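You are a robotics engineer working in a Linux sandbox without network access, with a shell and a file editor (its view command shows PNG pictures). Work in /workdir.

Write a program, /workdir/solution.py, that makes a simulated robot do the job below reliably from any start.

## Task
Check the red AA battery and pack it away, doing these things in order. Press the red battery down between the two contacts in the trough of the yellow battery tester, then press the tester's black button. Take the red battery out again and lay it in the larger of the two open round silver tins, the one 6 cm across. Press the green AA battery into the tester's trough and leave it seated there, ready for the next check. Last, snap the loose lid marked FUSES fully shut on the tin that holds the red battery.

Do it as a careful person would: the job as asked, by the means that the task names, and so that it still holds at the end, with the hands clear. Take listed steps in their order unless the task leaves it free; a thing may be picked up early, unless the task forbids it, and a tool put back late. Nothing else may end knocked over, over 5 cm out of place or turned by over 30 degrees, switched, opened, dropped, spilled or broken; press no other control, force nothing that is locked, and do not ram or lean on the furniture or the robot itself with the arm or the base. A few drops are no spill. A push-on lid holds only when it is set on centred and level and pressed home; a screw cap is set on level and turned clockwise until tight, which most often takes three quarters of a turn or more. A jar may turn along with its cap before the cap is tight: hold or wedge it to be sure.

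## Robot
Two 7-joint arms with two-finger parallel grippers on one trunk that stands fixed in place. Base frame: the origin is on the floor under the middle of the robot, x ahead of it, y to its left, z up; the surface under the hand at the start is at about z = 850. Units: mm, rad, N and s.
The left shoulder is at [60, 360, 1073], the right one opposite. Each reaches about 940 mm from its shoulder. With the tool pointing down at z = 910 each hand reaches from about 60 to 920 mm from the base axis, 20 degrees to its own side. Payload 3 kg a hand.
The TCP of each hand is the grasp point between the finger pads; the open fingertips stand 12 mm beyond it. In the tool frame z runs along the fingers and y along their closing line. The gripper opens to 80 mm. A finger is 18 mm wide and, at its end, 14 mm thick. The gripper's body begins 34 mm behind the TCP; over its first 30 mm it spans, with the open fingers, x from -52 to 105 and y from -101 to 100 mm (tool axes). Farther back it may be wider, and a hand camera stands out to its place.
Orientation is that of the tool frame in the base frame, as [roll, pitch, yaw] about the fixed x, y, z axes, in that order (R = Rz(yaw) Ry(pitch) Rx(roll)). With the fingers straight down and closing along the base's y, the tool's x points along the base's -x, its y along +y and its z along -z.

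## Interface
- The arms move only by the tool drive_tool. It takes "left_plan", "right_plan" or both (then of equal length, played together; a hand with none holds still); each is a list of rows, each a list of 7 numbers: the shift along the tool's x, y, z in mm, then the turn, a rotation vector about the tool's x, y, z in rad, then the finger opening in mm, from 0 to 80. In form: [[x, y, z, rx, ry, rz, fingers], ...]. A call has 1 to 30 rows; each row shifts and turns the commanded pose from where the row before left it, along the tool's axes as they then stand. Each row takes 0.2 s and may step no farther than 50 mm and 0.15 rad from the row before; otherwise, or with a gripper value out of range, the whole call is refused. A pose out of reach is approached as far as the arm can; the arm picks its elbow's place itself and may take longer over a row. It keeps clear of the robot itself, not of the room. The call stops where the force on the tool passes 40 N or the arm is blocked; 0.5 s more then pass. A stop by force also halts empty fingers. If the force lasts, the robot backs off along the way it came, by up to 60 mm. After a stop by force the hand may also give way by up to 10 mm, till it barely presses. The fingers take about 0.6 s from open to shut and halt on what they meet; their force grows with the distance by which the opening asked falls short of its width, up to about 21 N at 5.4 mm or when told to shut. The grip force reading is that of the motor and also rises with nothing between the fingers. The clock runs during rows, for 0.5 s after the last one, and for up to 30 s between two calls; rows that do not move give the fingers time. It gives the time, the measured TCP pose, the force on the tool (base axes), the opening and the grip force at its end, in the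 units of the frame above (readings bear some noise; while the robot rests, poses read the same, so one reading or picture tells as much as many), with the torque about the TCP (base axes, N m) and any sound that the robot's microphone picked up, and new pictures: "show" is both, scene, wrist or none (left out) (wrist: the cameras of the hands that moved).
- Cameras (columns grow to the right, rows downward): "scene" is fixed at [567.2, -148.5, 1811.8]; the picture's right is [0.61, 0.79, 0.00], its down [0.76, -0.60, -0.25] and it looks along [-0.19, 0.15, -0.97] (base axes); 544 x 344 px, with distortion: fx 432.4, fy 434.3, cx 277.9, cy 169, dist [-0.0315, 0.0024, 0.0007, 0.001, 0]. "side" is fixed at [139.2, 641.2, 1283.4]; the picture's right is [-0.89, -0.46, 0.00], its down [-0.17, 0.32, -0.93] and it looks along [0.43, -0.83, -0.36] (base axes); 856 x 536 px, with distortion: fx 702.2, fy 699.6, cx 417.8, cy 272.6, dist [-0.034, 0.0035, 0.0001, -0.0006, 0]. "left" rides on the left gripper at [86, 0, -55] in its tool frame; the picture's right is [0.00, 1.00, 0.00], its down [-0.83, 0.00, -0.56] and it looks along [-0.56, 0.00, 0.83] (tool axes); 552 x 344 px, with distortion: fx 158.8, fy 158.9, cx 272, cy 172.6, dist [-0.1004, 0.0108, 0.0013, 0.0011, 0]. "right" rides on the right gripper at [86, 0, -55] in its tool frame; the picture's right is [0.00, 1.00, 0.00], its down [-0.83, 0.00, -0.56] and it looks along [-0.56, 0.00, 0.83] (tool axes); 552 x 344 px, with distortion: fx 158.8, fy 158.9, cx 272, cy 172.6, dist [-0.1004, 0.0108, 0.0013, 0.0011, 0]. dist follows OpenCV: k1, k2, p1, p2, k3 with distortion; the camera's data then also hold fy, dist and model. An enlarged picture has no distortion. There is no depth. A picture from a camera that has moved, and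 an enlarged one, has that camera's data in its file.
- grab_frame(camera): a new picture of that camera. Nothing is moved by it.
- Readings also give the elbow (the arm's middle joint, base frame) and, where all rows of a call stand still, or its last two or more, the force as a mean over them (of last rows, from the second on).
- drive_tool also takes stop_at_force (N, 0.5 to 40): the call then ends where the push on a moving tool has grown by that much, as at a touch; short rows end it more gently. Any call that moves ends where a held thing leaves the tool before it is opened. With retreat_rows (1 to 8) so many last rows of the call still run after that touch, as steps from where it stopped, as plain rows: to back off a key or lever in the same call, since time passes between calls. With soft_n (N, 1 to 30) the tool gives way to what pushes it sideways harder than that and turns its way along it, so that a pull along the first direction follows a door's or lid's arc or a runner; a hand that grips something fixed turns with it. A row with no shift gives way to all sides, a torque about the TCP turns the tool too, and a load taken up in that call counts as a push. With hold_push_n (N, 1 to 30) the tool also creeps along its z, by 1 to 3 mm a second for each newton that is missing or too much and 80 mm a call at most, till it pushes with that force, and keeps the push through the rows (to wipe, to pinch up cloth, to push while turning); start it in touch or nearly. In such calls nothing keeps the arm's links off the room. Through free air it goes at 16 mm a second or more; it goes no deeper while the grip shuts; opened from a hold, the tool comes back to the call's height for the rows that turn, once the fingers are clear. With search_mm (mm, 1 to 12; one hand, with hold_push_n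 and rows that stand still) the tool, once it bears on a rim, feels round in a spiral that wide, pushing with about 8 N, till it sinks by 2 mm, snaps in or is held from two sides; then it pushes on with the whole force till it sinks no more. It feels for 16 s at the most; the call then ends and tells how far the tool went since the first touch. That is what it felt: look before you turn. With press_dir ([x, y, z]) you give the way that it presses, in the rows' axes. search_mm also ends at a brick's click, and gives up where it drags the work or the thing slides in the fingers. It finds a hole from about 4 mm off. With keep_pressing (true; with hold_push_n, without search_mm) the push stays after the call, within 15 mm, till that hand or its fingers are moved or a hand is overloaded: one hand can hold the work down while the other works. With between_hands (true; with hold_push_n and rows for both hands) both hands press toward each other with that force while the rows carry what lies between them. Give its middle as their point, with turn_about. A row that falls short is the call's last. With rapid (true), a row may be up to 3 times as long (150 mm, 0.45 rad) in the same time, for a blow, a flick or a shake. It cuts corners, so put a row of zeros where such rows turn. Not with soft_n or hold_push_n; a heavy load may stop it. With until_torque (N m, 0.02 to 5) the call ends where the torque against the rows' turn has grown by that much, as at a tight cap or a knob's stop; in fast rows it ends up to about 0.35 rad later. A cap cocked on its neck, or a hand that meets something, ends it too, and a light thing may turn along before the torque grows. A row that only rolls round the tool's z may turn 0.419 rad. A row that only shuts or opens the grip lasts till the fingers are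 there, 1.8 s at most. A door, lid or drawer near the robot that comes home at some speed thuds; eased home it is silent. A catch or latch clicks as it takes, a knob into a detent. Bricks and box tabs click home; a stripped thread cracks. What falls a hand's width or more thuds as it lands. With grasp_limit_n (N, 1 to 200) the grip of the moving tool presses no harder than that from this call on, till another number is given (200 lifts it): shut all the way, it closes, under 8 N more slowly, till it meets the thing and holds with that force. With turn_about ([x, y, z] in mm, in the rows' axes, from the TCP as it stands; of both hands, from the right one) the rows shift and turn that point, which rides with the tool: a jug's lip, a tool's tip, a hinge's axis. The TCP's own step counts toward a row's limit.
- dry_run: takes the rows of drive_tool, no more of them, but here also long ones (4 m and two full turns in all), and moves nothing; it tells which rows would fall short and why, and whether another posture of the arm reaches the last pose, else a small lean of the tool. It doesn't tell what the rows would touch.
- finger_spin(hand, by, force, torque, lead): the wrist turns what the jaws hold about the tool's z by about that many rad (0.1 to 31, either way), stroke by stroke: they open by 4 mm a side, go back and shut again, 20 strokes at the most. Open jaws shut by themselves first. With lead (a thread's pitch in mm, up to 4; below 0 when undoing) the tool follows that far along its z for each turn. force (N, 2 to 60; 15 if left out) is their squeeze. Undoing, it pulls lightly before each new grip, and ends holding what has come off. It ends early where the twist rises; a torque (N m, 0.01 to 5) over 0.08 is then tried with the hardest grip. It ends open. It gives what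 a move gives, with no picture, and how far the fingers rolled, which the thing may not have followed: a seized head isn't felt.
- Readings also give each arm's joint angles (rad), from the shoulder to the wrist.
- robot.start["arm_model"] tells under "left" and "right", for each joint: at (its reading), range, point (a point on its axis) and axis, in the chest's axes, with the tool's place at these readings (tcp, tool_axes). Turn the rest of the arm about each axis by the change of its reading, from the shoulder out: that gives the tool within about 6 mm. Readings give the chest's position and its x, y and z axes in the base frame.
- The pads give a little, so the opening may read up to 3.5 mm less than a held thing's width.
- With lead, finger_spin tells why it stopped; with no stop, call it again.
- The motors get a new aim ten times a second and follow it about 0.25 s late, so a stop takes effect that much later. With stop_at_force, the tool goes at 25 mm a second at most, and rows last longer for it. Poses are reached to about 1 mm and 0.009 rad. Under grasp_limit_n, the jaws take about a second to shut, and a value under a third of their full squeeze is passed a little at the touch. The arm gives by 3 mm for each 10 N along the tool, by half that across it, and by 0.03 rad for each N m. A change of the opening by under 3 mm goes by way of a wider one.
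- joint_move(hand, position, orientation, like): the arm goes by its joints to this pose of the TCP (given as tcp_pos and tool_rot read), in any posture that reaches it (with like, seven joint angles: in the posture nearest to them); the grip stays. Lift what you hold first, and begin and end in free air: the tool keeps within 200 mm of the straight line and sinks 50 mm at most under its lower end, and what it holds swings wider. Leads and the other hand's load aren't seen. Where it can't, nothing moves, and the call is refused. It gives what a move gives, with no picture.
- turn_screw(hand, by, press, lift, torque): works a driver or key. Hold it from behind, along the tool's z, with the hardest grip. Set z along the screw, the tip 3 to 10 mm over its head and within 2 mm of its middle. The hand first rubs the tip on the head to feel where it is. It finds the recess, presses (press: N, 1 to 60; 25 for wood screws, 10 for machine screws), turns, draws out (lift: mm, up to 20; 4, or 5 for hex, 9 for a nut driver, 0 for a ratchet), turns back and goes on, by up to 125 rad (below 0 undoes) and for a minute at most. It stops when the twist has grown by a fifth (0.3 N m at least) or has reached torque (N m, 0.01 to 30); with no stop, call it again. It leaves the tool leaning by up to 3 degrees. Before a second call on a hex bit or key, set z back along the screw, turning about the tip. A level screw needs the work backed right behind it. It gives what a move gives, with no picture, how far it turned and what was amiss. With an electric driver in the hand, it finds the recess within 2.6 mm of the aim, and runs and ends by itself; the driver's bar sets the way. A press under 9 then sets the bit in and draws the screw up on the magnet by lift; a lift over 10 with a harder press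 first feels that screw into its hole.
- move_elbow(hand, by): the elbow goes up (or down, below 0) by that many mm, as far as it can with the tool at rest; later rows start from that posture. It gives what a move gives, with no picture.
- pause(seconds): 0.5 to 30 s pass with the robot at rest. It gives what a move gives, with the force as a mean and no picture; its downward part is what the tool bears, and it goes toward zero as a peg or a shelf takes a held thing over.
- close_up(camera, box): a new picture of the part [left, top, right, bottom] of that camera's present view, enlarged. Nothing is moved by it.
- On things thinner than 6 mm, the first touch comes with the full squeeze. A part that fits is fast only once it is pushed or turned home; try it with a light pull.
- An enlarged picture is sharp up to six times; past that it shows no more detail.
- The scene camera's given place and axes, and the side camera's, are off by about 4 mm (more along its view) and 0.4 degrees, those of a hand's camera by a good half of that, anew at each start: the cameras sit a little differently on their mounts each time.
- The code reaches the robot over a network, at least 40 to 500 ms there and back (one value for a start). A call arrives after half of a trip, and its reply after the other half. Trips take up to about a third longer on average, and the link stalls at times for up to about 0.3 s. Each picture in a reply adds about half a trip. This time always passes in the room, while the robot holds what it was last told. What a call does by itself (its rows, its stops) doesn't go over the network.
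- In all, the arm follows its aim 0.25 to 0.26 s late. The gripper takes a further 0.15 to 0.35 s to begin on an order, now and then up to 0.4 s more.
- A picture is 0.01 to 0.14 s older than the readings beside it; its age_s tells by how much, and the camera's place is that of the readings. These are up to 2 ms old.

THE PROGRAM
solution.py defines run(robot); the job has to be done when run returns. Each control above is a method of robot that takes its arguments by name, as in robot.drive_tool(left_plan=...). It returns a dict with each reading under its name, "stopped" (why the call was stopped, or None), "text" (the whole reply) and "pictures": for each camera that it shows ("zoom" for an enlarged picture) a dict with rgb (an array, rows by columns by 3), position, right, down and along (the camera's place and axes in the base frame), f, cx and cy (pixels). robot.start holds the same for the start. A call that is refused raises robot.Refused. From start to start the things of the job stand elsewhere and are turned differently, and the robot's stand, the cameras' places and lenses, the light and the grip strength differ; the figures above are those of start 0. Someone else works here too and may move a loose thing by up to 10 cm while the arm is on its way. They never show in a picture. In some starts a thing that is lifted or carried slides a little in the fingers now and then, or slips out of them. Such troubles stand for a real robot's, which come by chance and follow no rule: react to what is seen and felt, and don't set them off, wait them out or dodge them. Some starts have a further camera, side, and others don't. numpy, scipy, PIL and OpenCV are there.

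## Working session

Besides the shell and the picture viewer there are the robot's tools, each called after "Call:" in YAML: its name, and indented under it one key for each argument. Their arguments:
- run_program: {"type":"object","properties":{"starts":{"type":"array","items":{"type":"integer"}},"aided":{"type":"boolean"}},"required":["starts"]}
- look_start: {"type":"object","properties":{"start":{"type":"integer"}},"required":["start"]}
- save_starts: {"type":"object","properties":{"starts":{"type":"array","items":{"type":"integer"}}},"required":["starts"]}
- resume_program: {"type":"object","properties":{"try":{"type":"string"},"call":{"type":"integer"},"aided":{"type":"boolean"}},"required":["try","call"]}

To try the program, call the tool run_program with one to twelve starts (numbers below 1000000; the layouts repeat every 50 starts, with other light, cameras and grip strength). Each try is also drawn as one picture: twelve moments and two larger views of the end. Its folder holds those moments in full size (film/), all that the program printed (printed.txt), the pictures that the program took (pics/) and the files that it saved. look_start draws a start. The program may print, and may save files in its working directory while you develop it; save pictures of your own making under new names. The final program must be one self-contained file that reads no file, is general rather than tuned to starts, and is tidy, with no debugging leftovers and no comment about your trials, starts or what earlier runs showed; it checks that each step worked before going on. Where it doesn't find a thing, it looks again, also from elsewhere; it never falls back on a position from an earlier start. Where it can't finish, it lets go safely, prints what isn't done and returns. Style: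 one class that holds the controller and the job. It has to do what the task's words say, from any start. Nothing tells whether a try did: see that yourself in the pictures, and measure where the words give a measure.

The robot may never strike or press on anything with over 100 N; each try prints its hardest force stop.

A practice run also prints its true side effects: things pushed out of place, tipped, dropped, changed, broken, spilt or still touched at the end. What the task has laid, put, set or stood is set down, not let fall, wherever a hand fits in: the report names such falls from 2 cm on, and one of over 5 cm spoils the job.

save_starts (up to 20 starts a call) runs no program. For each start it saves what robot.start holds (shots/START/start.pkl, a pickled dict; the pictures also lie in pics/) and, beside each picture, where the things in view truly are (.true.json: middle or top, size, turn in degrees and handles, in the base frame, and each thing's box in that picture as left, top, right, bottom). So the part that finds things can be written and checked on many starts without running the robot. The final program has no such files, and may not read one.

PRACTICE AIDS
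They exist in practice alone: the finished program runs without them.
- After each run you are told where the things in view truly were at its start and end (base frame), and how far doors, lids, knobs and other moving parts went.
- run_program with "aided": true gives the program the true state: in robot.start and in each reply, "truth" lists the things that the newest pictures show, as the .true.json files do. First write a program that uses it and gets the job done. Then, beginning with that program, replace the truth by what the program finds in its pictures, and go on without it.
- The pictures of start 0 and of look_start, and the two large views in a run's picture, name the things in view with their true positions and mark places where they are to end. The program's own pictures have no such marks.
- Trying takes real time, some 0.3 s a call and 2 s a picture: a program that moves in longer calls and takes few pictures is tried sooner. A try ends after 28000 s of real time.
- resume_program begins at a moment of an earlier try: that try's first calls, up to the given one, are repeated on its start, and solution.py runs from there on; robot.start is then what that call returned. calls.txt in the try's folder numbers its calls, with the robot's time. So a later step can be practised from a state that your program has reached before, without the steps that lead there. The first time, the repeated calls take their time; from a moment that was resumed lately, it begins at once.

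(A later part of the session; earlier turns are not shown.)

Call:
resume_program:
  try: "045_start321"
  call: 88

```text
start 321: the program ran to its end; ended at 117 s after 0 calls; force stops 0; side effects: cell is still touched; picture: runs/047_start321/film.png
truly, at the start (base frame, mm): aa battery middle [549.0, 185.0, 857.0], turned 31.0 degrees; cell tester trough top [561.0, 20.0, 862.0], turned -90.0 degrees; cell tester test button middle [615.0, -11.0, 876.0], slid to -0.0 (shut 0.0, open 5.0); fuse tin middle [442.0, -214.0, 862.0], turned -83.0 degrees; aa battery middle [480.0, -60.0, 857.0], turned -90.0 degrees; fuse tin lid middle [540.0, -260.0, 856.0], turned -90.0 degrees; cell tester plunger contact middle [561.0, -12.0, 869.0], slid to 0.0 (shut 0.0, open 7.0); cell tester middle [594.0, 20.0, 862.0], turned -90.0 degrees; pick-up magnet middle [690.0, -130.0, 872.0], turned -90.0 degrees; kitchen scale tare button middle [714.0, -55.0, 869.0], slid to -0.0 (shut 0.0, open 2.0); silver disc tin middle [787.0, -478.0, 871.0], turned -90.0 degrees; aa battery middle [687.0, 300.0, 857.0], turned -82.0 degrees; kitchen scale middle [800.0, 0.0, 859.0], turned -90.0 degrees
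truly, at the end (base frame, mm): aa battery middle [602.0, 20.0, 881.0], turned 89.0 degrees; cell tester trough top [563.0, 20.0, 862.0], turned -90.0 degrees; cell tester test button middle [616.0, -11.0, 876.0], slid to -0.0 (shut 0.0, open 5.0); fuse tin middle [442.0, -214.0, 862.0], turned -83.0 degrees; aa battery middle [480.0, -60.0, 857.0], turned -90.0 degrees; cell tester middle [595.0, 20.0, 862.0], turned -90.0 degrees; cell tester plunger contact middle [562.0, -12.0, 869.0], slid to 0.0 (shut 0.0, open 7.0); kitchen scale tare button middle [714.0, -55.0, 869.0], slid to -0.0 (shut 0.0, open 2.0); pick-up magnet middle [690.0, -130.0, 872.0], turned -90.0 degrees; kitchen scale middle [800.0, 0.0, 859.0], turned -90.0 degrees; fuse tin lid middle [540.0, -260.0, 856.0], turned -90.0 degrees; aa battery middle [687.0, 300.0, 857.0], turned -82.0 degrees; steel parts dish middle [875.0, 185.0, 871.0], turned -90.0 degrees; eraser middle [935.0, -55.0, 856.0], turned -82.0 degrees; blue binder clip middle [933.0, -160.0, 854.0], turned -150.0 degrees; screw tin lid middle [830.0, 325.0, 867.0], turned -90.0 degrees
truly, parts that move: cell tester test button slides from 0 (shut) to 5 (open) mm: -0 at the start, -0 to -0 on the way, -0 at the end; cell tester plunger contact slides from 0 (shut) to 7 (open) mm: 0 at the start, 0 to 0 on the way, 0 at the end; kitchen scale tare button slides from 0 (shut) to 2 (open) mm: -0 at the start, -0 to -0 on the way, -0 at the end
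None
time: 116.9
left_tcp_pos: [602.0, 19.6, 887.9]
left_tool_rot: [3.128, 0.005, 1.55]
left_force: [0.0, 0.2, -0.2]
left_mean force: [0.01, -0.06, -0.11]
left_torque: [-0.02, -0.01, 0.0]
left_width: 13.4
left_grasp_force: 38.6
left_joint angles: [0.337, 0.508, 0.241, 1.874, -0.175, 0.763, -0.918]
left_elbow: [264.4, 265.9, 1311.9]
right_tcp_pos: [389.0, -560.2, 1090.8]
right_tool_rot: [-3.141, 0.0, -3.141]
right_force: [0.2, 0.7, -0.2]
right_mean force: [-0.14, -0.28, -0.34]
right_torque: [-0.01, -0.01, -0.01]
right_width: 80.3
right_grasp_force: 0.1
right_joint angles: [-0.183, -0.548, -0.326, 2.531, -0.185, 1.143, -0.387]
right_elbow: [-42.7, -369.7, 1383.8]
left joints allow a turn about the tool's z of: [3.142, -3.665]
chest position: [0.1, -0.1, 1072.8]
chest axes: [[1.0, 0.0, 0.0], [0.0, 1.0, 0.0], [0.0, 0.0, 1.0]]
stops so far: 1, the hardest at 40 N
```

```bash
cd /workdir && cp dev/main_v6.py solution.py
```

```text
(no output)
```

```bash
cd /workdir && cat > solution.py <<'E'
def run(robot):
    print(robot.start["stopped"])
    print("\n".join(l for l in robot.start["text"].splitlines() if not l.startswith(("right", "chest"))))
E
```

```text
(no output)
```

Call:
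resume_program:
  try: "045_start321"
  call: 75

```text
start 321: the program ran to its end; ended at 99 s after 0 calls; force stops 0; side effects: cell is still touched; picture: runs/048_start321/film.png
truly, at the start (base frame, mm): aa battery middle [549.0, 185.0, 857.0], turned 31.0 degrees; cell tester trough top [561.0, 20.0, 862.0], turned -90.0 degrees; cell tester test button middle [615.0, -11.0, 876.0], slid to -0.0 (shut 0.0, open 5.0); fuse tin middle [442.0, -214.0, 862.0], turned -83.0 degrees; aa battery middle [480.0, -60.0, 857.0], turned -90.0 degrees; fuse tin lid middle [540.0, -260.0, 856.0], turned -90.0 degrees; cell tester plunger contact middle [561.0, -12.0, 869.0], slid to 0.0 (shut 0.0, open 7.0); cell tester middle [594.0, 20.0, 862.0], turned -90.0 degrees; pick-up magnet middle [690.0, -130.0, 872.0], turned -90.0 degrees; kitchen scale tare button middle [714.0, -55.0, 869.0], slid to -0.0 (shut 0.0, open 2.0); silver disc tin middle [787.0, -478.0, 871.0], turned -90.0 degrees; aa battery middle [687.0, 300.0, 857.0], turned -82.0 degrees; kitchen scale middle [800.0, 0.0, 859.0], turned -90.0 degrees
truly, at the end (base frame, mm): aa battery middle [561.0, 22.0, 869.0], turned 89.0 degrees; cell tester trough top [563.0, 20.0, 862.0], turned -90.0 degrees; cell tester test button middle [616.0, -12.0, 876.0], slid to -0.0 (shut 0.0, open 5.0); fuse tin middle [442.0, -214.0, 862.0], turned -83.0 degrees; aa battery middle [480.0, -60.0, 857.0], turned -90.0 degrees; cell tester plunger contact middle [562.0, -13.0, 869.0], slid to 0.0 (shut 0.0, open 7.0); cell tester middle [595.0, 20.0, 862.0], turned -90.0 degrees; kitchen scale tare button middle [714.0, -55.0, 869.0], slid to -0.0 (shut 0.0, open 2.0); pick-up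 magnet middle [690.0, -130.0, 872.0], turned -90.0 degrees; kitchen scale middle [800.0, 0.0, 859.0], turned -90.0 degrees; fuse tin lid middle [540.0, -260.0, 856.0], turned -90.0 degrees; aa battery middle [687.0, 300.0, 857.0], turned -82.0 degrees; steel parts dish middle [875.0, 185.0, 871.0], turned -90.0 degrees; eraser middle [935.0, -55.0, 856.0], turned -82.0 degrees; screw tin lid middle [830.0, 325.0, 867.0], turned -90.0 degrees; screw tin middle [830.0, 325.0, 861.0], turned -90.0 degrees
truly, parts that move: cell tester test button slides from 0 (shut) to 5 (open) mm: -0 at the start, -0 to 5 on the way, -0 at the end; cell tester plunger contact slides from 0 (shut) to 7 (open) mm: 0 at the start, 0 to 5.2 on the way, 0 at the end; kitchen scale tare button slides from 0 (shut) to 2 (open) mm: -0 at the start, -0 to -0 on the way, -0 at the end
None
time: 98.7
left_tcp_pos: [557.5, 22.3, 880.6]
left_tool_rot: [2.857, 0.0, 1.562]
left_force: [-0.1, 0.2, -0.3]
left_mean force: [-0.02, -0.07, -0.12]
left_torque: [-0.01, -0.01, 0.0]
left_width: 13.0
left_grasp_force: 38.6
left_joint angles: [0.522, 0.37, 0.07, 2.18, -0.482, 0.393, -0.569]
left_elbow: [222.4, 258.9, 1339.9]
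left joints allow a turn about the tool's z of: [3.316, -3.665]
```

Call:
resume_program:
  try: "045_start321"
  call: 76

```text
start 321: the program ran to its end; ended at 100 s after 0 calls; force stops 0; side effects: cell is still touched; picture: runs/049_start321/film.png
truly, at the start (base frame, mm): aa battery middle [549.0, 185.0, 857.0], turned 31.0 degrees; cell tester trough top [561.0, 20.0, 862.0], turned -90.0 degrees; cell tester test button middle [615.0, -11.0, 876.0], slid to -0.0 (shut 0.0, open 5.0); fuse tin middle [442.0, -214.0, 862.0], turned -83.0 degrees; aa battery middle [480.0, -60.0, 857.0], turned -90.0 degrees; fuse tin lid middle [540.0, -260.0, 856.0], turned -90.0 degrees; cell tester plunger contact middle [561.0, -12.0, 869.0], slid to 0.0 (shut 0.0, open 7.0); cell tester middle [594.0, 20.0, 862.0], turned -90.0 degrees; pick-up magnet middle [690.0, -130.0, 872.0], turned -90.0 degrees; kitchen scale tare button middle [714.0, -55.0, 869.0], slid to -0.0 (shut 0.0, open 2.0); silver disc tin middle [787.0, -478.0, 871.0], turned -90.0 degrees; aa battery middle [687.0, 300.0, 857.0], turned -82.0 degrees; kitchen scale middle [800.0, 0.0, 859.0], turned -90.0 degrees
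truly, at the end (base frame, mm): aa battery middle [588.0, 20.0, 885.0], turned 89.0 degrees; cell tester trough top [563.0, 20.0, 862.0], turned -90.0 degrees; cell tester test button middle [616.0, -11.0, 876.0], slid to -0.0 (shut 0.0, open 5.0); fuse tin middle [442.0, -214.0, 862.0], turned -83.0 degrees; aa battery middle [480.0, -60.0, 857.0], turned -90.0 degrees; cell tester middle [595.0, 20.0, 862.0], turned -90.0 degrees; cell tester spring contact middle [563.0, 49.0, 869.0], slid to -0.0 (shut 0.0, open 1.0); kitchen scale tare button middle [714.0, -55.0, 869.0], slid to -0.0 (shut 0.0, open 2.0); pick-up magnet middle [690.0, -130.0, 872.0], turned -90.0 degrees; kitchen scale middle [800.0, 0.0, 859.0], turned -90.0 degrees; fuse tin lid middle [540.0, -260.0, 856.0], turned -90.0 degrees; aa battery middle [687.0, 300.0, 857.0], turned -82.0 degrees; steel parts dish middle [875.0, 185.0, 871.0], turned -90.0 degrees; eraser middle [935.0, -55.0, 856.0], turned -82.0 degrees; screw tin lid middle [830.0, 325.0, 867.0], turned -90.0 degrees; blue binder clip middle [933.0, -160.0, 854.0], turned -150.0 degrees
truly, parts that move: cell tester test button slides from 0 (shut) to 5 (open) mm: -0 at the start, -0 to -0 on the way, -0 at the end; cell tester plunger contact slides from 0 (shut) to 7 (open) mm: 0 at the start, 0 to 0 on the way, 0 at the end; kitchen scale tare button slides from 0 (shut) to 2 (open) mm: -0 at the start, -0 to -0 on the way, -0 at the end; cell tester spring contact slides from 0 (shut) to 1 (open) mm: -0 at the start, -0 to -0 on the way, -0 at the end
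None
time: 100.1
left_tcp_pos: [587.6, 19.9, 897.0]
left_tool_rot: [3.14, 0.003, 1.562]
left_force: [-0.1, 0.3, -0.5]
left_torque: [-0.01, -0.01, -0.02]
left_width: 12.8
left_grasp_force: 38.8
left_joint angles: [0.354, 0.463, 0.232, 1.916, -0.145, 0.773, -0.913]
left_elbow: [253.0, 269.2, 1317.9]
left joints allow a turn about the tool's z of: [3.142, -3.665]
```

```bash
cd /workdir && cp dev/main_v6.py solution.py
```

```text
(no output)
```

```bash
cd /workdir && cmp solution.py dev/main_v6.py && cmp solution.py runs/045_start321/solution.py && echo restored
```

```text
restored
```

Call:
run_program:
  starts: [330,331,332,333,334,335,336,337,338,339]

```text
start 330: the program ran to its end; ended at 236 s after 172 calls; force stops 0; side effects: none; picture: runs/050_start330/film.png
truly, at the start (base frame, mm): aa battery middle [666.0, 252.0, 857.0], turned 0.0 degrees; cell tester trough top [661.0, 70.0, 862.0], turned -90.0 degrees; cell tester test button middle [715.0, 39.0, 876.0], slid to -0.0 (shut 0.0, open 5.0); fuse tin middle [674.0, -59.0, 862.0], turned 63.0 degrees; aa battery middle [597.0, 8.0, 857.0], turned 105.0 degrees; fuse tin lid middle [640.0, -210.0, 856.0], turned -90.0 degrees; cell tester plunger contact middle [661.0, 38.0, 869.0], slid to 0.0 (shut 0.0, open 7.0); cell tester middle [694.0, 70.0, 862.0], turned -90.0 degrees; aa battery middle [787.0, 350.0, 857.0], turned -82.0 degrees; pick-up magnet middle [790.0, -80.0, 872.0], turned -90.0 degrees
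truly, at the end (base frame, mm): aa battery middle [677.0, -56.0, 861.0], turned -90.0 degrees; cell tester trough top [663.0, 68.0, 862.0], turned -90.0 degrees; cell tester test button middle [717.0, 37.0, 876.0], slid to -0.0 (shut 0.0, open 5.0); fuse tin middle [679.0, -56.0, 862.0], turned 64.0 degrees; aa battery middle [662.0, 68.0, 869.0], turned 90.0 degrees; paint brush middle [630.0, 750.0, 788.0], turned -86.0 degrees
truly, parts that move: cell tester test button slides from 0 (shut) to 5 (open) mm: -0 at the start, -0 to 5 on the way, -0 at the end; cell tester plunger contact slides from 0 (shut) to 7 (open) mm: 0 at the start, 0 to 5.2 on the way, 0 at the end; cell tester spring contact slides from 0 (shut) to 1 (open) mm: -0 at the start, -0 to 0.2 on the way, -0 at the end; kitchen scale tare button slides from 0 (shut) to 2 (open) mm: -0 at the start, -0 to -0 on the way, -0 at the end; top right parts cabinet drawer slides from 0 (shut) to 125 (open) mm: 0 at the start, 0 to 0 on the way, 0 at the end
Done: seat the red battery in the tester and press the button
Done: lay the red battery in the large tin
Done: seat the green battery in the tester
Setback: lid: slipped out of the fingers
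Done: snap the lid shut on the tin
Done: confirm that the green battery is still seated

start 331: the program ran to its end; ended at 251 s after 169 calls; force stops 0; side effects: none; picture: runs/050_start331/film.png
truly, at the start (base frame, mm): aa battery middle [576.0, 314.0, 857.0], turned 95.0 degrees; cell tester trough top [611.0, 70.0, 862.0], turned -90.0 degrees; cell tester test button middle [665.0, 39.0, 876.0], slid to -0.0 (shut 0.0, open 5.0); fuse tin middle [500.0, -214.0, 862.0], turned -88.0 degrees; aa battery middle [530.0, -10.0, 857.0], turned -90.0 degrees; cell tester middle [644.0, 70.0, 862.0], turned -90.0 degrees; cell tester plunger contact middle [611.0, 38.0, 869.0], slid to 0.0 (shut 0.0, open 7.0); aa battery middle [737.0, 350.0, 857.0], turned -82.0 degrees; fuse tin lid middle [590.0, -210.0, 856.0], turned -90.0 degrees; kitchen scale tare button middle [764.0, -5.0, 869.0], slid to -0.0 (shut 0.0, open 2.0); pick-up magnet middle [740.0, -80.0, 872.0], turned -90.0 degrees; kitchen scale middle [850.0, 50.0, 859.0], turned -90.0 degrees; screw tin lid middle [880.0, 375.0, 867.0], turned -90.0 degrees; screw tin middle [880.0, 375.0, 861.0], turned -90.0 degrees; steel parts dish middle [925.0, 235.0, 871.0], turned -90.0 degrees
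truly, at the end (base frame, mm): aa battery middle [504.0, -208.0, 861.0], turned 90.0 degrees; cell tester trough top [612.0, 70.0, 862.0], turned -91.0 degrees; cell tester test button middle [666.0, 38.0, 876.0], slid to -0.0 (shut 0.0, open 5.0); fuse tin middle [504.0, -208.0, 862.0], turned -87.0 degrees; aa battery middle [613.0, 71.0, 869.0], turned -91.0 degrees; paint brush middle [580.0, 750.0, 788.0], turned -86.0 degrees; fuse tin lid middle [505.0, -208.0, 871.0], turned -53.0 degrees
truly, parts that move: cell tester test button slides from 0 (shut) to 5 (open) mm: -0 at the start, -0 to 5 on the way, -0 at the end; cell tester plunger contact slides from 0 (shut) to 7 (open) mm: 0 at the start, 0 to 5.2 on the way, 0 at the end; kitchen scale tare button slides from 0 (shut) to 2 (open) mm: -0 at the start, -0 to -0 on the way, -0 at the end; cell tester spring contact slides from 0 (shut) to 1 (open) mm: -0 at the start, -0 to 0.2 on the way, -0 at the end; top right parts cabinet drawer slides from 0 (shut) to 125 (open) mm: 0 at the start, 0 to 0 on the way, 0 at the end; middle right parts cabinet drawer slides from 0 (shut) to 125 (open) mm: 0 at the start, 0 to 0 on the way, 0 at the end
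Done: seat the red battery in the tester and press the button
Done: lay the red battery in the large tin
Done: seat the green battery in the tester
Done: snap the lid shut on the tin
Done: confirm that the green battery is still seated

start 332: the program ran to its end; ended at 260 s after 160 calls; force stops 0; side effects: none; picture: runs/050_start332/film.png
truly, at the start (base frame, mm): aa battery middle [623.0, 266.0, 857.0], turned -3.0 degrees; cell tester trough top [661.0, 70.0, 862.0], turned -90.0 degrees; cell tester test button middle [715.0, 39.0, 876.0], slid to -0.0 (shut 0.0, open 5.0); fuse tin middle [581.0, -299.0, 862.0], turned -89.0 degrees; aa battery middle [582.0, -2.0, 857.0], turned 161.0 degrees; cell tester spring contact middle [661.0, 100.0, 869.0], slid to -0.0 (shut 0.0, open 1.0); cell tester middle [694.0, 70.0, 862.0], turned -90.0 degrees; fuse tin lid middle [640.0, -210.0, 856.0], turned -90.0 degrees; kitchen scale tare button middle [814.0, -5.0, 869.0], slid to -0.0 (shut 0.0, open 2.0); pick-up magnet middle [790.0, -80.0, 872.0], turned -90.0 degrees; kitchen scale middle [900.0, 50.0, 859.0], turned -90.0 degrees; aa battery middle [787.0, 350.0, 857.0], turned -82.0 degrees
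truly, at the end (base frame, mm): aa battery middle [587.0, -300.0, 861.0], turned -90.0 degrees; cell tester trough top [662.0, 70.0, 862.0], turned -90.0 degrees; cell tester test button middle [716.0, 39.0, 876.0], slid to -0.0 (shut 0.0, open 5.0); fuse tin middle [587.0, -299.0, 862.0], turned -89.0 degrees; aa battery middle [661.0, 71.0, 869.0], turned 90.0 degrees; fuse tin lid middle [588.0, -299.0, 871.0], turned -98.0 degrees; paint brush middle [630.0, 750.0, 788.0], turned -86.0 degrees
truly, parts that move: cell tester test button slides from 0 (shut) to 5 (open) mm: -0 at the start, -0 to 5 on the way, -0 at the end; cell tester spring contact slides from 0 (shut) to 1 (open) mm: -0 at the start, -0 to 0.2 on the way, -0 at the end; kitchen scale tare button slides from 0 (shut) to 2 (open) mm: -0 at the start, -0 to -0 on the way, -0 at the end; cell tester plunger contact slides from 0 (shut) to 7 (open) mm: 0 at the start, 0 to 5.2 on the way, 0 at the end
Done: seat the red battery in the tester and press the button
Done: lay the red battery in the large tin
Done: seat the green battery in the tester
Done: snap the lid shut on the tin
Done: confirm that the green battery is still seated

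start 333: the program ran to its end; ended at 269 s after 180 calls; force stops 0; side effects: none; picture: runs/050_start333/film.png
truly, at the start (base frame, mm): aa battery middle [659.0, 367.0, 857.0], turned 176.0 degrees; cell tester trough top [661.0, 120.0, 862.0], turned -90.0 degrees; cell tester test button middle [715.0, 89.0, 876.0], slid to -0.0 (shut 0.0, open 5.0); fuse tin middle [690.0, -290.0, 862.0], turned -115.0 degrees; aa battery middle [615.0, 37.0, 857.0], turned 125.0 degrees; fuse tin lid middle [640.0, -160.0, 856.0], turned -90.0 degrees; cell tester plunger contact middle [661.0, 88.0, 869.0], slid to 0.0 (shut 0.0, open 7.0); cell tester middle [694.0, 120.0, 862.0], turned -90.0 degrees; silver disc tin middle [887.0, -378.0, 871.0], turned -90.0 degrees; kitchen scale tare button middle [814.0, 45.0, 869.0], slid to -0.0 (shut 0.0, open 2.0); pick-up magnet middle [790.0, -30.0, 872.0], turned -90.0 degrees; glass bowl middle [849.0, -584.0, 890.0], turned -90.0 degrees; aa battery middle [787.0, 400.0, 857.0], turned -82.0 degrees; kitchen scale middle [900.0, 100.0, 859.0], turned -90.0 degrees
truly, at the end (base frame, mm): aa battery middle [703.0, -290.0, 861.0], turned 90.0 degrees; cell tester trough top [662.0, 119.0, 862.0], turned -90.0 degrees; cell tester test button middle [716.0, 88.0, 876.0], slid to -0.0 (shut 0.0, open 5.0); fuse tin middle [700.0, -290.0, 862.0], turned -113.0 degrees; aa battery middle [664.0, 120.0, 869.0], turned 90.0 degrees; paint brush middle [630.0, 800.0, 788.0], turned -86.0 degrees
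truly, parts that move: cell tester test button slides from 0 (shut) to 5 (open) mm: -0 at the start, -0 to 5 on the way, -0 at the end; cell tester plunger contact slides from 0 (shut) to 7 (open) mm: 0 at the start, 0 to 5.2 on the way, 0 at the end; kitchen scale tare button slides from 0 (shut) to 2 (open) mm: -0 at the start, -0 to -0 on the way, -0 at the end; cell tester spring contact slides from 0 (shut) to 1 (open) mm: -0 at the start, -0 to 0.2 on the way, -0 at the end; top right parts cabinet drawer slides from 0 (shut) to 125 (open) mm: 0 at the start, 0 to 0 on the way, 0 at the end; middle right parts cabinet drawer slides from 0 (shut) to 125 (open) mm: 0 at the start, 0 to 0 on the way, 0 at the end; bottom right parts cabinet drawer slides from 0 (shut) to 125 (open) mm: 0 at the start, 0 to 0 on the way, 0 at the end; blue binder clip jaw turns from 0 (shut) to 38 (open) degrees: -0 at the start, -0 to -0 on the way, -0 at the end
Done: seat the red battery in the tester and press the button
Done: lay the red battery in the large tin
Setback: green: it has been moved
Setback: green: slipped out of the fingers
Done: seat the green battery in the tester
Done: snap the lid shut on the tin
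Done: confirm that the green battery is still seated

start 334: the program ran to its end; ended at 272 s after 161 calls; force stops 0; side effects: none; picture: runs/050_start334/film.png
truly, at the start (base frame, mm): aa battery middle [647.0, 131.0, 857.0], turned -121.0 degrees; cell tester trough top [661.0, 20.0, 862.0], turned -90.0 degrees; cell tester test button middle [715.0, -11.0, 876.0], slid to -0.0 (shut 0.0, open 5.0); fuse tin middle [532.0, -144.0, 862.0], turned 89.0 degrees; aa battery middle [602.0, -66.0, 857.0], turned -136.0 degrees; fuse tin lid middle [640.0, -260.0, 856.0], turned -90.0 degrees; cell tester spring contact middle [661.0, 50.0, 869.0], slid to -0.0 (shut 0.0, open 1.0); cell tester middle [694.0, 20.0, 862.0], turned -90.0 degrees; aa battery middle [787.0, 300.0, 857.0], turned -82.0 degrees; pick-up magnet middle [790.0, -130.0, 872.0], turned -90.0 degrees; silver disc tin middle [887.0, -478.0, 871.0], turned -90.0 degrees
truly, at the end (base frame, mm): aa battery middle [538.0, -141.0, 861.0], turned -92.0 degrees; cell tester trough top [664.0, 18.0, 862.0], turned -90.0 degrees; cell tester test button middle [718.0, -13.0, 876.0], slid to -0.0 (shut 0.0, open 5.0); fuse tin middle [539.0, -142.0, 862.0], turned 88.0 degrees; aa battery middle [666.0, 17.0, 869.0], turned -90.0 degrees; paint brush middle [630.0, 700.0, 788.0], turned -86.0 degrees
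truly, parts that move: cell tester test button slides from 0 (shut) to 5 (open) mm: -0 at the start, -0 to 5 on the way, -0 at the end; cell tester spring contact slides from 0 (shut) to 1 (open) mm: -0 at the start, -0 to 0.2 on the way, -0 at the end; cell tester plunger contact slides from 0 (shut) to 7 (open) mm: 0 at the start, 0 to 5.2 on the way, 0 at the end; kitchen scale tare button slides from 0 (shut) to 2 (open) mm: -0 at the start, -0 to -0 on the way, -0 at the end
Done: seat the red battery in the tester and press the button
Done: lay the red battery in the large tin
Done: seat the green battery in the tester
Done: snap the lid shut on the tin
Done: confirm that the green battery is still seated

start 335: the program ran to its end; ended at 221 s after 161 calls; force stops 0; side effects: none; picture: runs/050_start335/film.png
truly, at the start (base frame, mm): aa battery middle [588.0, 108.0, 857.0], turned 35.0 degrees; cell tester trough top [611.0, 20.0, 862.0], turned -90.0 degrees; cell tester test button middle [665.0, -11.0, 876.0], slid to -0.0 (shut 0.0, open 5.0); fuse tin middle [667.0, -350.0, 862.0], turned -32.0 degrees; aa battery middle [564.0, -66.0, 857.0], turned -84.0 degrees; fuse tin lid middle [590.0, -260.0, 856.0], turned -90.0 degrees; paint brush middle [580.0, 700.0, 788.0], turned -86.0 degrees
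truly, at the end (base frame, mm): aa battery middle [674.0, -350.0, 861.0], turned 89.0 degrees; cell tester trough top [610.0, 20.0, 862.0], turned -91.0 degrees; cell tester test button middle [664.0, -12.0, 876.0], slid to -0.0 (shut 0.0, open 5.0); fuse tin middle [675.0, -349.0, 862.0], turned -32.0 degrees; aa battery middle [612.0, 19.0, 869.0], turned -91.0 degrees; paint brush middle [580.0, 700.0, 788.0], turned -86.0 degrees; fuse tin lid middle [675.0, -349.0, 871.0], turned -100.0 degrees
truly, parts that move: cell tester test button slides from 0 (shut) to 5 (open) mm: -0 at the start, -0 to 5 on the way, -0 at the end; kitchen scale tare button slides from 0 (shut) to 2 (open) mm: -0 at the start, -0 to -0 on the way, -0 at the end; cell tester spring contact slides from 0 (shut) to 1 (open) mm: -0 at the start, -0 to 0.2 on the way, -0 at the end; cell tester plunger contact slides from 0 (shut) to 7 (open) mm: 0 at the start, 0 to 5.2 on the way, 0 at the end; bend of the ribbon cable turns from -80 (shut) to 80 (open) degrees: 0 at the start, 0 to 0 on the way, 0 at the end; blue binder clip jaw turns from 0 (shut) to 38 (open) degrees: -0 at the start, -0 to -0 on the way, -0 at the end; blue binder clip lever turns from 0 (shut) to 160 (open) degrees: -0 at the start, -0 to -0 on the way, -0 at the end; blue binder clip lever turns from 0 (shut) to 160 (open) degrees: -0 at the start, -0 to -0 on the way, -0 at the end
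Done: seat the red battery in the tester and press the button
Done: lay the red battery in the large tin
Done: seat the green battery in the tester
Done: snap the lid shut on the tin
Done: confirm that the green battery is still seated

start 336: the program ran to its end; ended at 234 s after 152 calls; force stops 0; side effects: none; picture: runs/050_start336/film.png
truly, at the start (base frame, mm): aa battery middle [532.0, 216.0, 857.0], turned 124.0 degrees; cell tester trough top [561.0, 120.0, 862.0], turned -90.0 degrees; cell tester test button middle [615.0, 89.0, 876.0], slid to -0.0 (shut 0.0, open 5.0); fuse tin middle [595.0, -46.0, 862.0], turned -125.0 degrees; aa battery middle [465.0, 24.0, 857.0], turned -141.0 degrees; fuse tin lid middle [540.0, -160.0, 856.0], turned -90.0 degrees; cell tester spring contact middle [561.0, 150.0, 869.0], slid to -0.0 (shut 0.0, open 1.0); cell tester middle [594.0, 120.0, 862.0], turned -90.0 degrees; pick-up magnet middle [690.0, -30.0, 872.0], turned -90.0 degrees; kitchen scale tare button middle [714.0, 45.0, 869.0], slid to -0.0 (shut 0.0, open 2.0); aa battery middle [687.0, 400.0, 857.0], turned -82.0 degrees
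truly, at the end (base frame, mm): aa battery middle [597.0, -52.0, 861.0], turned 90.0 degrees; cell tester trough top [562.0, 121.0, 862.0], turned -91.0 degrees; cell tester test button middle [616.0, 89.0, 876.0], slid to -0.0 (shut 0.0, open 5.0); fuse tin middle [600.0, -51.0, 862.0], turned -125.0 degrees; aa battery middle [563.0, 119.0, 869.0], turned -91.0 degrees; paint brush middle [530.0, 800.0, 788.0], turned -86.0 degrees; aa battery middle [687.0, 400.0, 857.0], turned -82.0 degrees; glass bowl middle [749.0, -584.0, 890.0], turned -90.0 degrees
truly, parts that move: cell tester test button slides from 0 (shut) to 5 (open) mm: -0 at the start, -0 to 5 on the way, -0 at the end; cell tester spring contact slides from 0 (shut) to 1 (open) mm: -0 at the start, -0 to 0.2 on the way, -0 at the end; kitchen scale tare button slides from 0 (shut) to 2 (open) mm: -0 at the start, -0 to -0 on the way, -0 at the end; cell tester plunger contact slides from 0 (shut) to 7 (open) mm: 0 at the start, 0 to 5.2 on the way, 0 at the end; blue binder clip jaw turns from 0 (shut) to 38 (open) degrees: -0 at the start, -0 to -0 on the way, -0 at the end; blue binder clip lever turns from 0 (shut) to 160 (open) degrees: -0 at the start, -0 to -0 on the way, -0 at the end; blue binder clip lever turns from 0 (shut) to 160 (open) degrees: -0 at the start, -0 to -0 on the way, -0 at the end
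Done: seat the red battery in the tester and press the button
Done: lay the red battery in the large tin
Done: seat the green battery in the tester
Done: snap the lid shut on the tin
Done: confirm that the green battery is still seated

start 337: the program ran to its end; ended at 240 s after 173 calls; force stops 0; side effects: none; picture: runs/050_start337/film.png
truly, at the start (base frame, mm): aa battery middle [537.0, 166.0, 857.0], turned -7.0 degrees; cell tester trough top [561.0, 20.0, 862.0], turned -90.0 degrees; cell tester test button middle [615.0, -11.0, 876.0], slid to -0.0 (shut 0.0, open 5.0); fuse tin middle [449.0, -339.0, 862.0], turned 108.0 degrees; aa battery middle [465.0, -68.0, 857.0], turned 138.0 degrees; cell tester spring contact middle [561.0, 50.0, 869.0], slid to -0.0 (shut 0.0, open 1.0); cell tester middle [594.0, 20.0, 862.0], turned -90.0 degrees; aa battery middle [687.0, 300.0, 857.0], turned -82.0 degrees; kitchen scale tare button middle [714.0, -55.0, 869.0], slid to -0.0 (shut 0.0, open 2.0); kitchen scale middle [800.0, 0.0, 859.0], turned -90.0 degrees; fuse tin lid middle [540.0, -260.0, 856.0], turned -90.0 degrees; steel parts dish middle [875.0, 185.0, 871.0], turned -90.0 degrees; screw tin lid middle [830.0, 325.0, 867.0], turned -90.0 degrees; screw tin middle [830.0, 325.0, 861.0], turned -90.0 degrees; pick-up magnet middle [690.0, -130.0, 872.0], turned -90.0 degrees; silver disc tin middle [787.0, -478.0, 871.0], turned -90.0 degrees
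truly, at the end (base frame, mm): aa battery middle [458.0, -343.0, 861.0], turned -90.0 degrees; cell tester trough top [562.0, 20.0, 862.0], turned -90.0 degrees; cell tester test button middle [615.0, -11.0, 876.0], slid to -0.0 (shut 0.0, open 5.0); fuse tin middle [457.0, -342.0, 862.0], turned 108.0 degrees; aa battery middle [563.0, 21.0, 869.0], turned 90.0 degrees; fuse tin lid middle [457.0, -342.0, 870.0], turned -99.0 degrees; paint brush middle [530.0, 700.0, 788.0], turned -86.0 degrees; glass bowl middle [749.0, -684.0, 890.0], turned -90.0 degrees; small binder clip jaw middle [748.0, -689.0, 874.0], turned to -0.0 degrees (shut 0.0, open 38.0); small binder clip middle [748.0, -688.0, 872.0], turned -109.0 degrees
truly, parts that move: cell tester test button slides from 0 (shut) to 5 (open) mm: -0 at the start, -0 to 5 on the way, -0 at the end; cell tester spring contact slides from 0 (shut) to 1 (open) mm: -0 at the start, -0 to 0.2 on the way, -0 at the end; kitchen scale tare button slides from 0 (shut) to 2 (open) mm: -0 at the start, -0 to -0 on the way, -0 at the end; cell tester plunger contact slides from 0 (shut) to 7 (open) mm: 0 at the start, 0 to 5.2 on the way, 0 at the end; small binder clip jaw turns from 0 (shut) to 38 (open) degrees: -0 at the start, -0 to -0 on the way, -0 at the end
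Setback: red: it has been moved
Done: seat the red battery in the tester and press the button
Done: lay the red battery in the large tin
Done: seat the green battery in the tester
Done: snap the lid shut on the tin
Done: confirm that the green battery is still seated

start 338: the program ran to its end; ended at 216 s after 164 calls; force stops 0; side effects: none; picture: runs/050_start338/film.png
truly, at the start (base frame, mm): aa battery middle [657.0, 194.0, 857.0], turned -109.0 degrees; cell tester trough top [661.0, 20.0, 862.0], turned -90.0 degrees; cell tester test button middle [715.0, -11.0, 876.0], slid to -0.0 (shut 0.0, open 5.0); fuse tin middle [730.0, -248.0, 862.0], turned -141.0 degrees; aa battery middle [595.0, -51.0, 857.0], turned -82.0 degrees; cell tester spring contact middle [661.0, 50.0, 869.0], slid to -0.0 (shut 0.0, open 1.0); cell tester middle [694.0, 20.0, 862.0], turned -90.0 degrees; fuse tin lid middle [640.0, -260.0, 856.0], turned -90.0 degrees; aa battery middle [787.0, 300.0, 857.0], turned -82.0 degrees; kitchen scale tare button middle [814.0, -55.0, 869.0], slid to -0.0 (shut 0.0, open 2.0)
truly, at the end (base frame, mm): aa battery middle [743.0, -247.0, 861.0], turned -87.0 degrees; cell tester trough top [662.0, 20.0, 862.0], turned -90.0 degrees; cell tester test button middle [716.0, -12.0, 876.0], slid to -0.0 (shut 0.0, open 5.0); fuse tin middle [740.0, -246.0, 862.0], turned -135.0 degrees; aa battery middle [664.0, 20.0, 869.0], turned -90.0 degrees; paint brush middle [630.0, 700.0, 788.0], turned -86.0 degrees
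truly, parts that move: cell tester test button slides from 0 (shut) to 5 (open) mm: -0 at the start, -0 to 5 on the way, -0 at the end; cell tester spring contact slides from 0 (shut) to 1 (open) mm: -0 at the start, -0 to 0.2 on the way, -0 at the end; kitchen scale tare button slides from 0 (shut) to 2 (open) mm: -0 at the start, -0 to -0 on the way, -0 at the end; cell tester plunger contact slides from 0 (shut) to 7 (open) mm: 0 at the start, 0 to 5.2 on the way, 0 at the end; blue binder clip jaw turns from 0 (shut) to 38 (open) degrees: -0 at the start, -0 to -0 on the way, -0 at the end; blue binder clip lever turns from 0 (shut) to 160 (open) degrees: -0 at the start, -0 to -0 on the way, -0 at the end; blue binder clip lever turns from 0 (shut) to 160 (open) degrees: -0 at the start, -0 to -0 on the way, -0 at the end; blue binder clip lever turns from 0 (shut) to 160 (open) degrees: -0 at the start, -0 to -0 on the way, -0 at the end
Done: seat the red battery in the tester and press the button
Done: lay the red battery in the large tin
Done: seat the green battery in the tester
Done: snap the lid shut on the tin
Done: confirm that the green battery is still seated

start 339: the program ran to its end; ended at 303 s after 173 calls; force stops 0; side effects: none; picture: runs/050_start339/film.png
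truly, at the start (base frame, mm): aa battery middle [599.0, 212.0, 857.0], turned 26.0 degrees; cell tester trough top [611.0, 20.0, 862.0], turned -90.0 degrees; cell tester test button middle [665.0, -11.0, 876.0], slid to -0.0 (shut 0.0, open 5.0); fuse tin middle [486.0, -328.0, 862.0], turned 29.0 degrees; aa battery middle [549.0, -43.0, 857.0], turned 41.0 degrees; cell tester spring contact middle [611.0, 50.0, 869.0], slid to -0.0 (shut 0.0, open 1.0); cell tester middle [644.0, 20.0, 862.0], turned -90.0 degrees; fuse tin lid middle [590.0, -260.0, 856.0], turned -90.0 degrees; aa battery middle [737.0, 300.0, 857.0], turned -82.0 degrees; kitchen scale tare button middle [764.0, -55.0, 869.0], slid to -0.0 (shut 0.0, open 2.0); pick-up magnet middle [740.0, -130.0, 872.0], turned -90.0 degrees; kitchen scale middle [850.0, 0.0, 859.0], turned -90.0 degrees; silver disc tin middle [837.0, -478.0, 871.0], turned -90.0 degrees
truly, at the end (base frame, mm): aa battery middle [492.0, -328.0, 861.0], turned -92.0 degrees; cell tester trough top [613.0, 19.0, 862.0], turned -90.0 degrees; cell tester test button middle [667.0, -12.0, 876.0], slid to -0.0 (shut 0.0, open 5.0); fuse tin middle [493.0, -329.0, 862.0], turned 28.0 degrees; aa battery middle [613.0, 21.0, 869.0], turned 90.0 degrees; fuse tin lid middle [493.0, -329.0, 871.0], turned -97.0 degrees; paint brush middle [580.0, 700.0, 788.0], turned -86.0 degrees
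truly, parts that move: cell tester test button slides from 0 (shut) to 5 (open) mm: -0 at the start, -0 to 5 on the way, -0 at the end; cell tester spring contact slides from 0 (shut) to 1 (open) mm: -0 at the start, -0 to 0.2 on the way, -0 at the end; kitchen scale tare button slides from 0 (shut) to 2 (open) mm: -0 at the start, -0 to -0 on the way, -0 at the end; cell tester plunger contact slides from 0 (shut) to 7 (open) mm: 0 at the start, 0 to 5.2 on the way, 0 at the end; small binder clip jaw turns from 0 (shut) to 38 (open) degrees: -0 at the start, -0 to -0 on the way, -0 at the end
Done: seat the red battery in the tester and press the button
Done: lay the red battery in the large tin
Setback: green: it has been moved
Done: seat the green battery in the tester
Done: snap the lid shut on the tin
Done: confirm that the green battery is still seated
```

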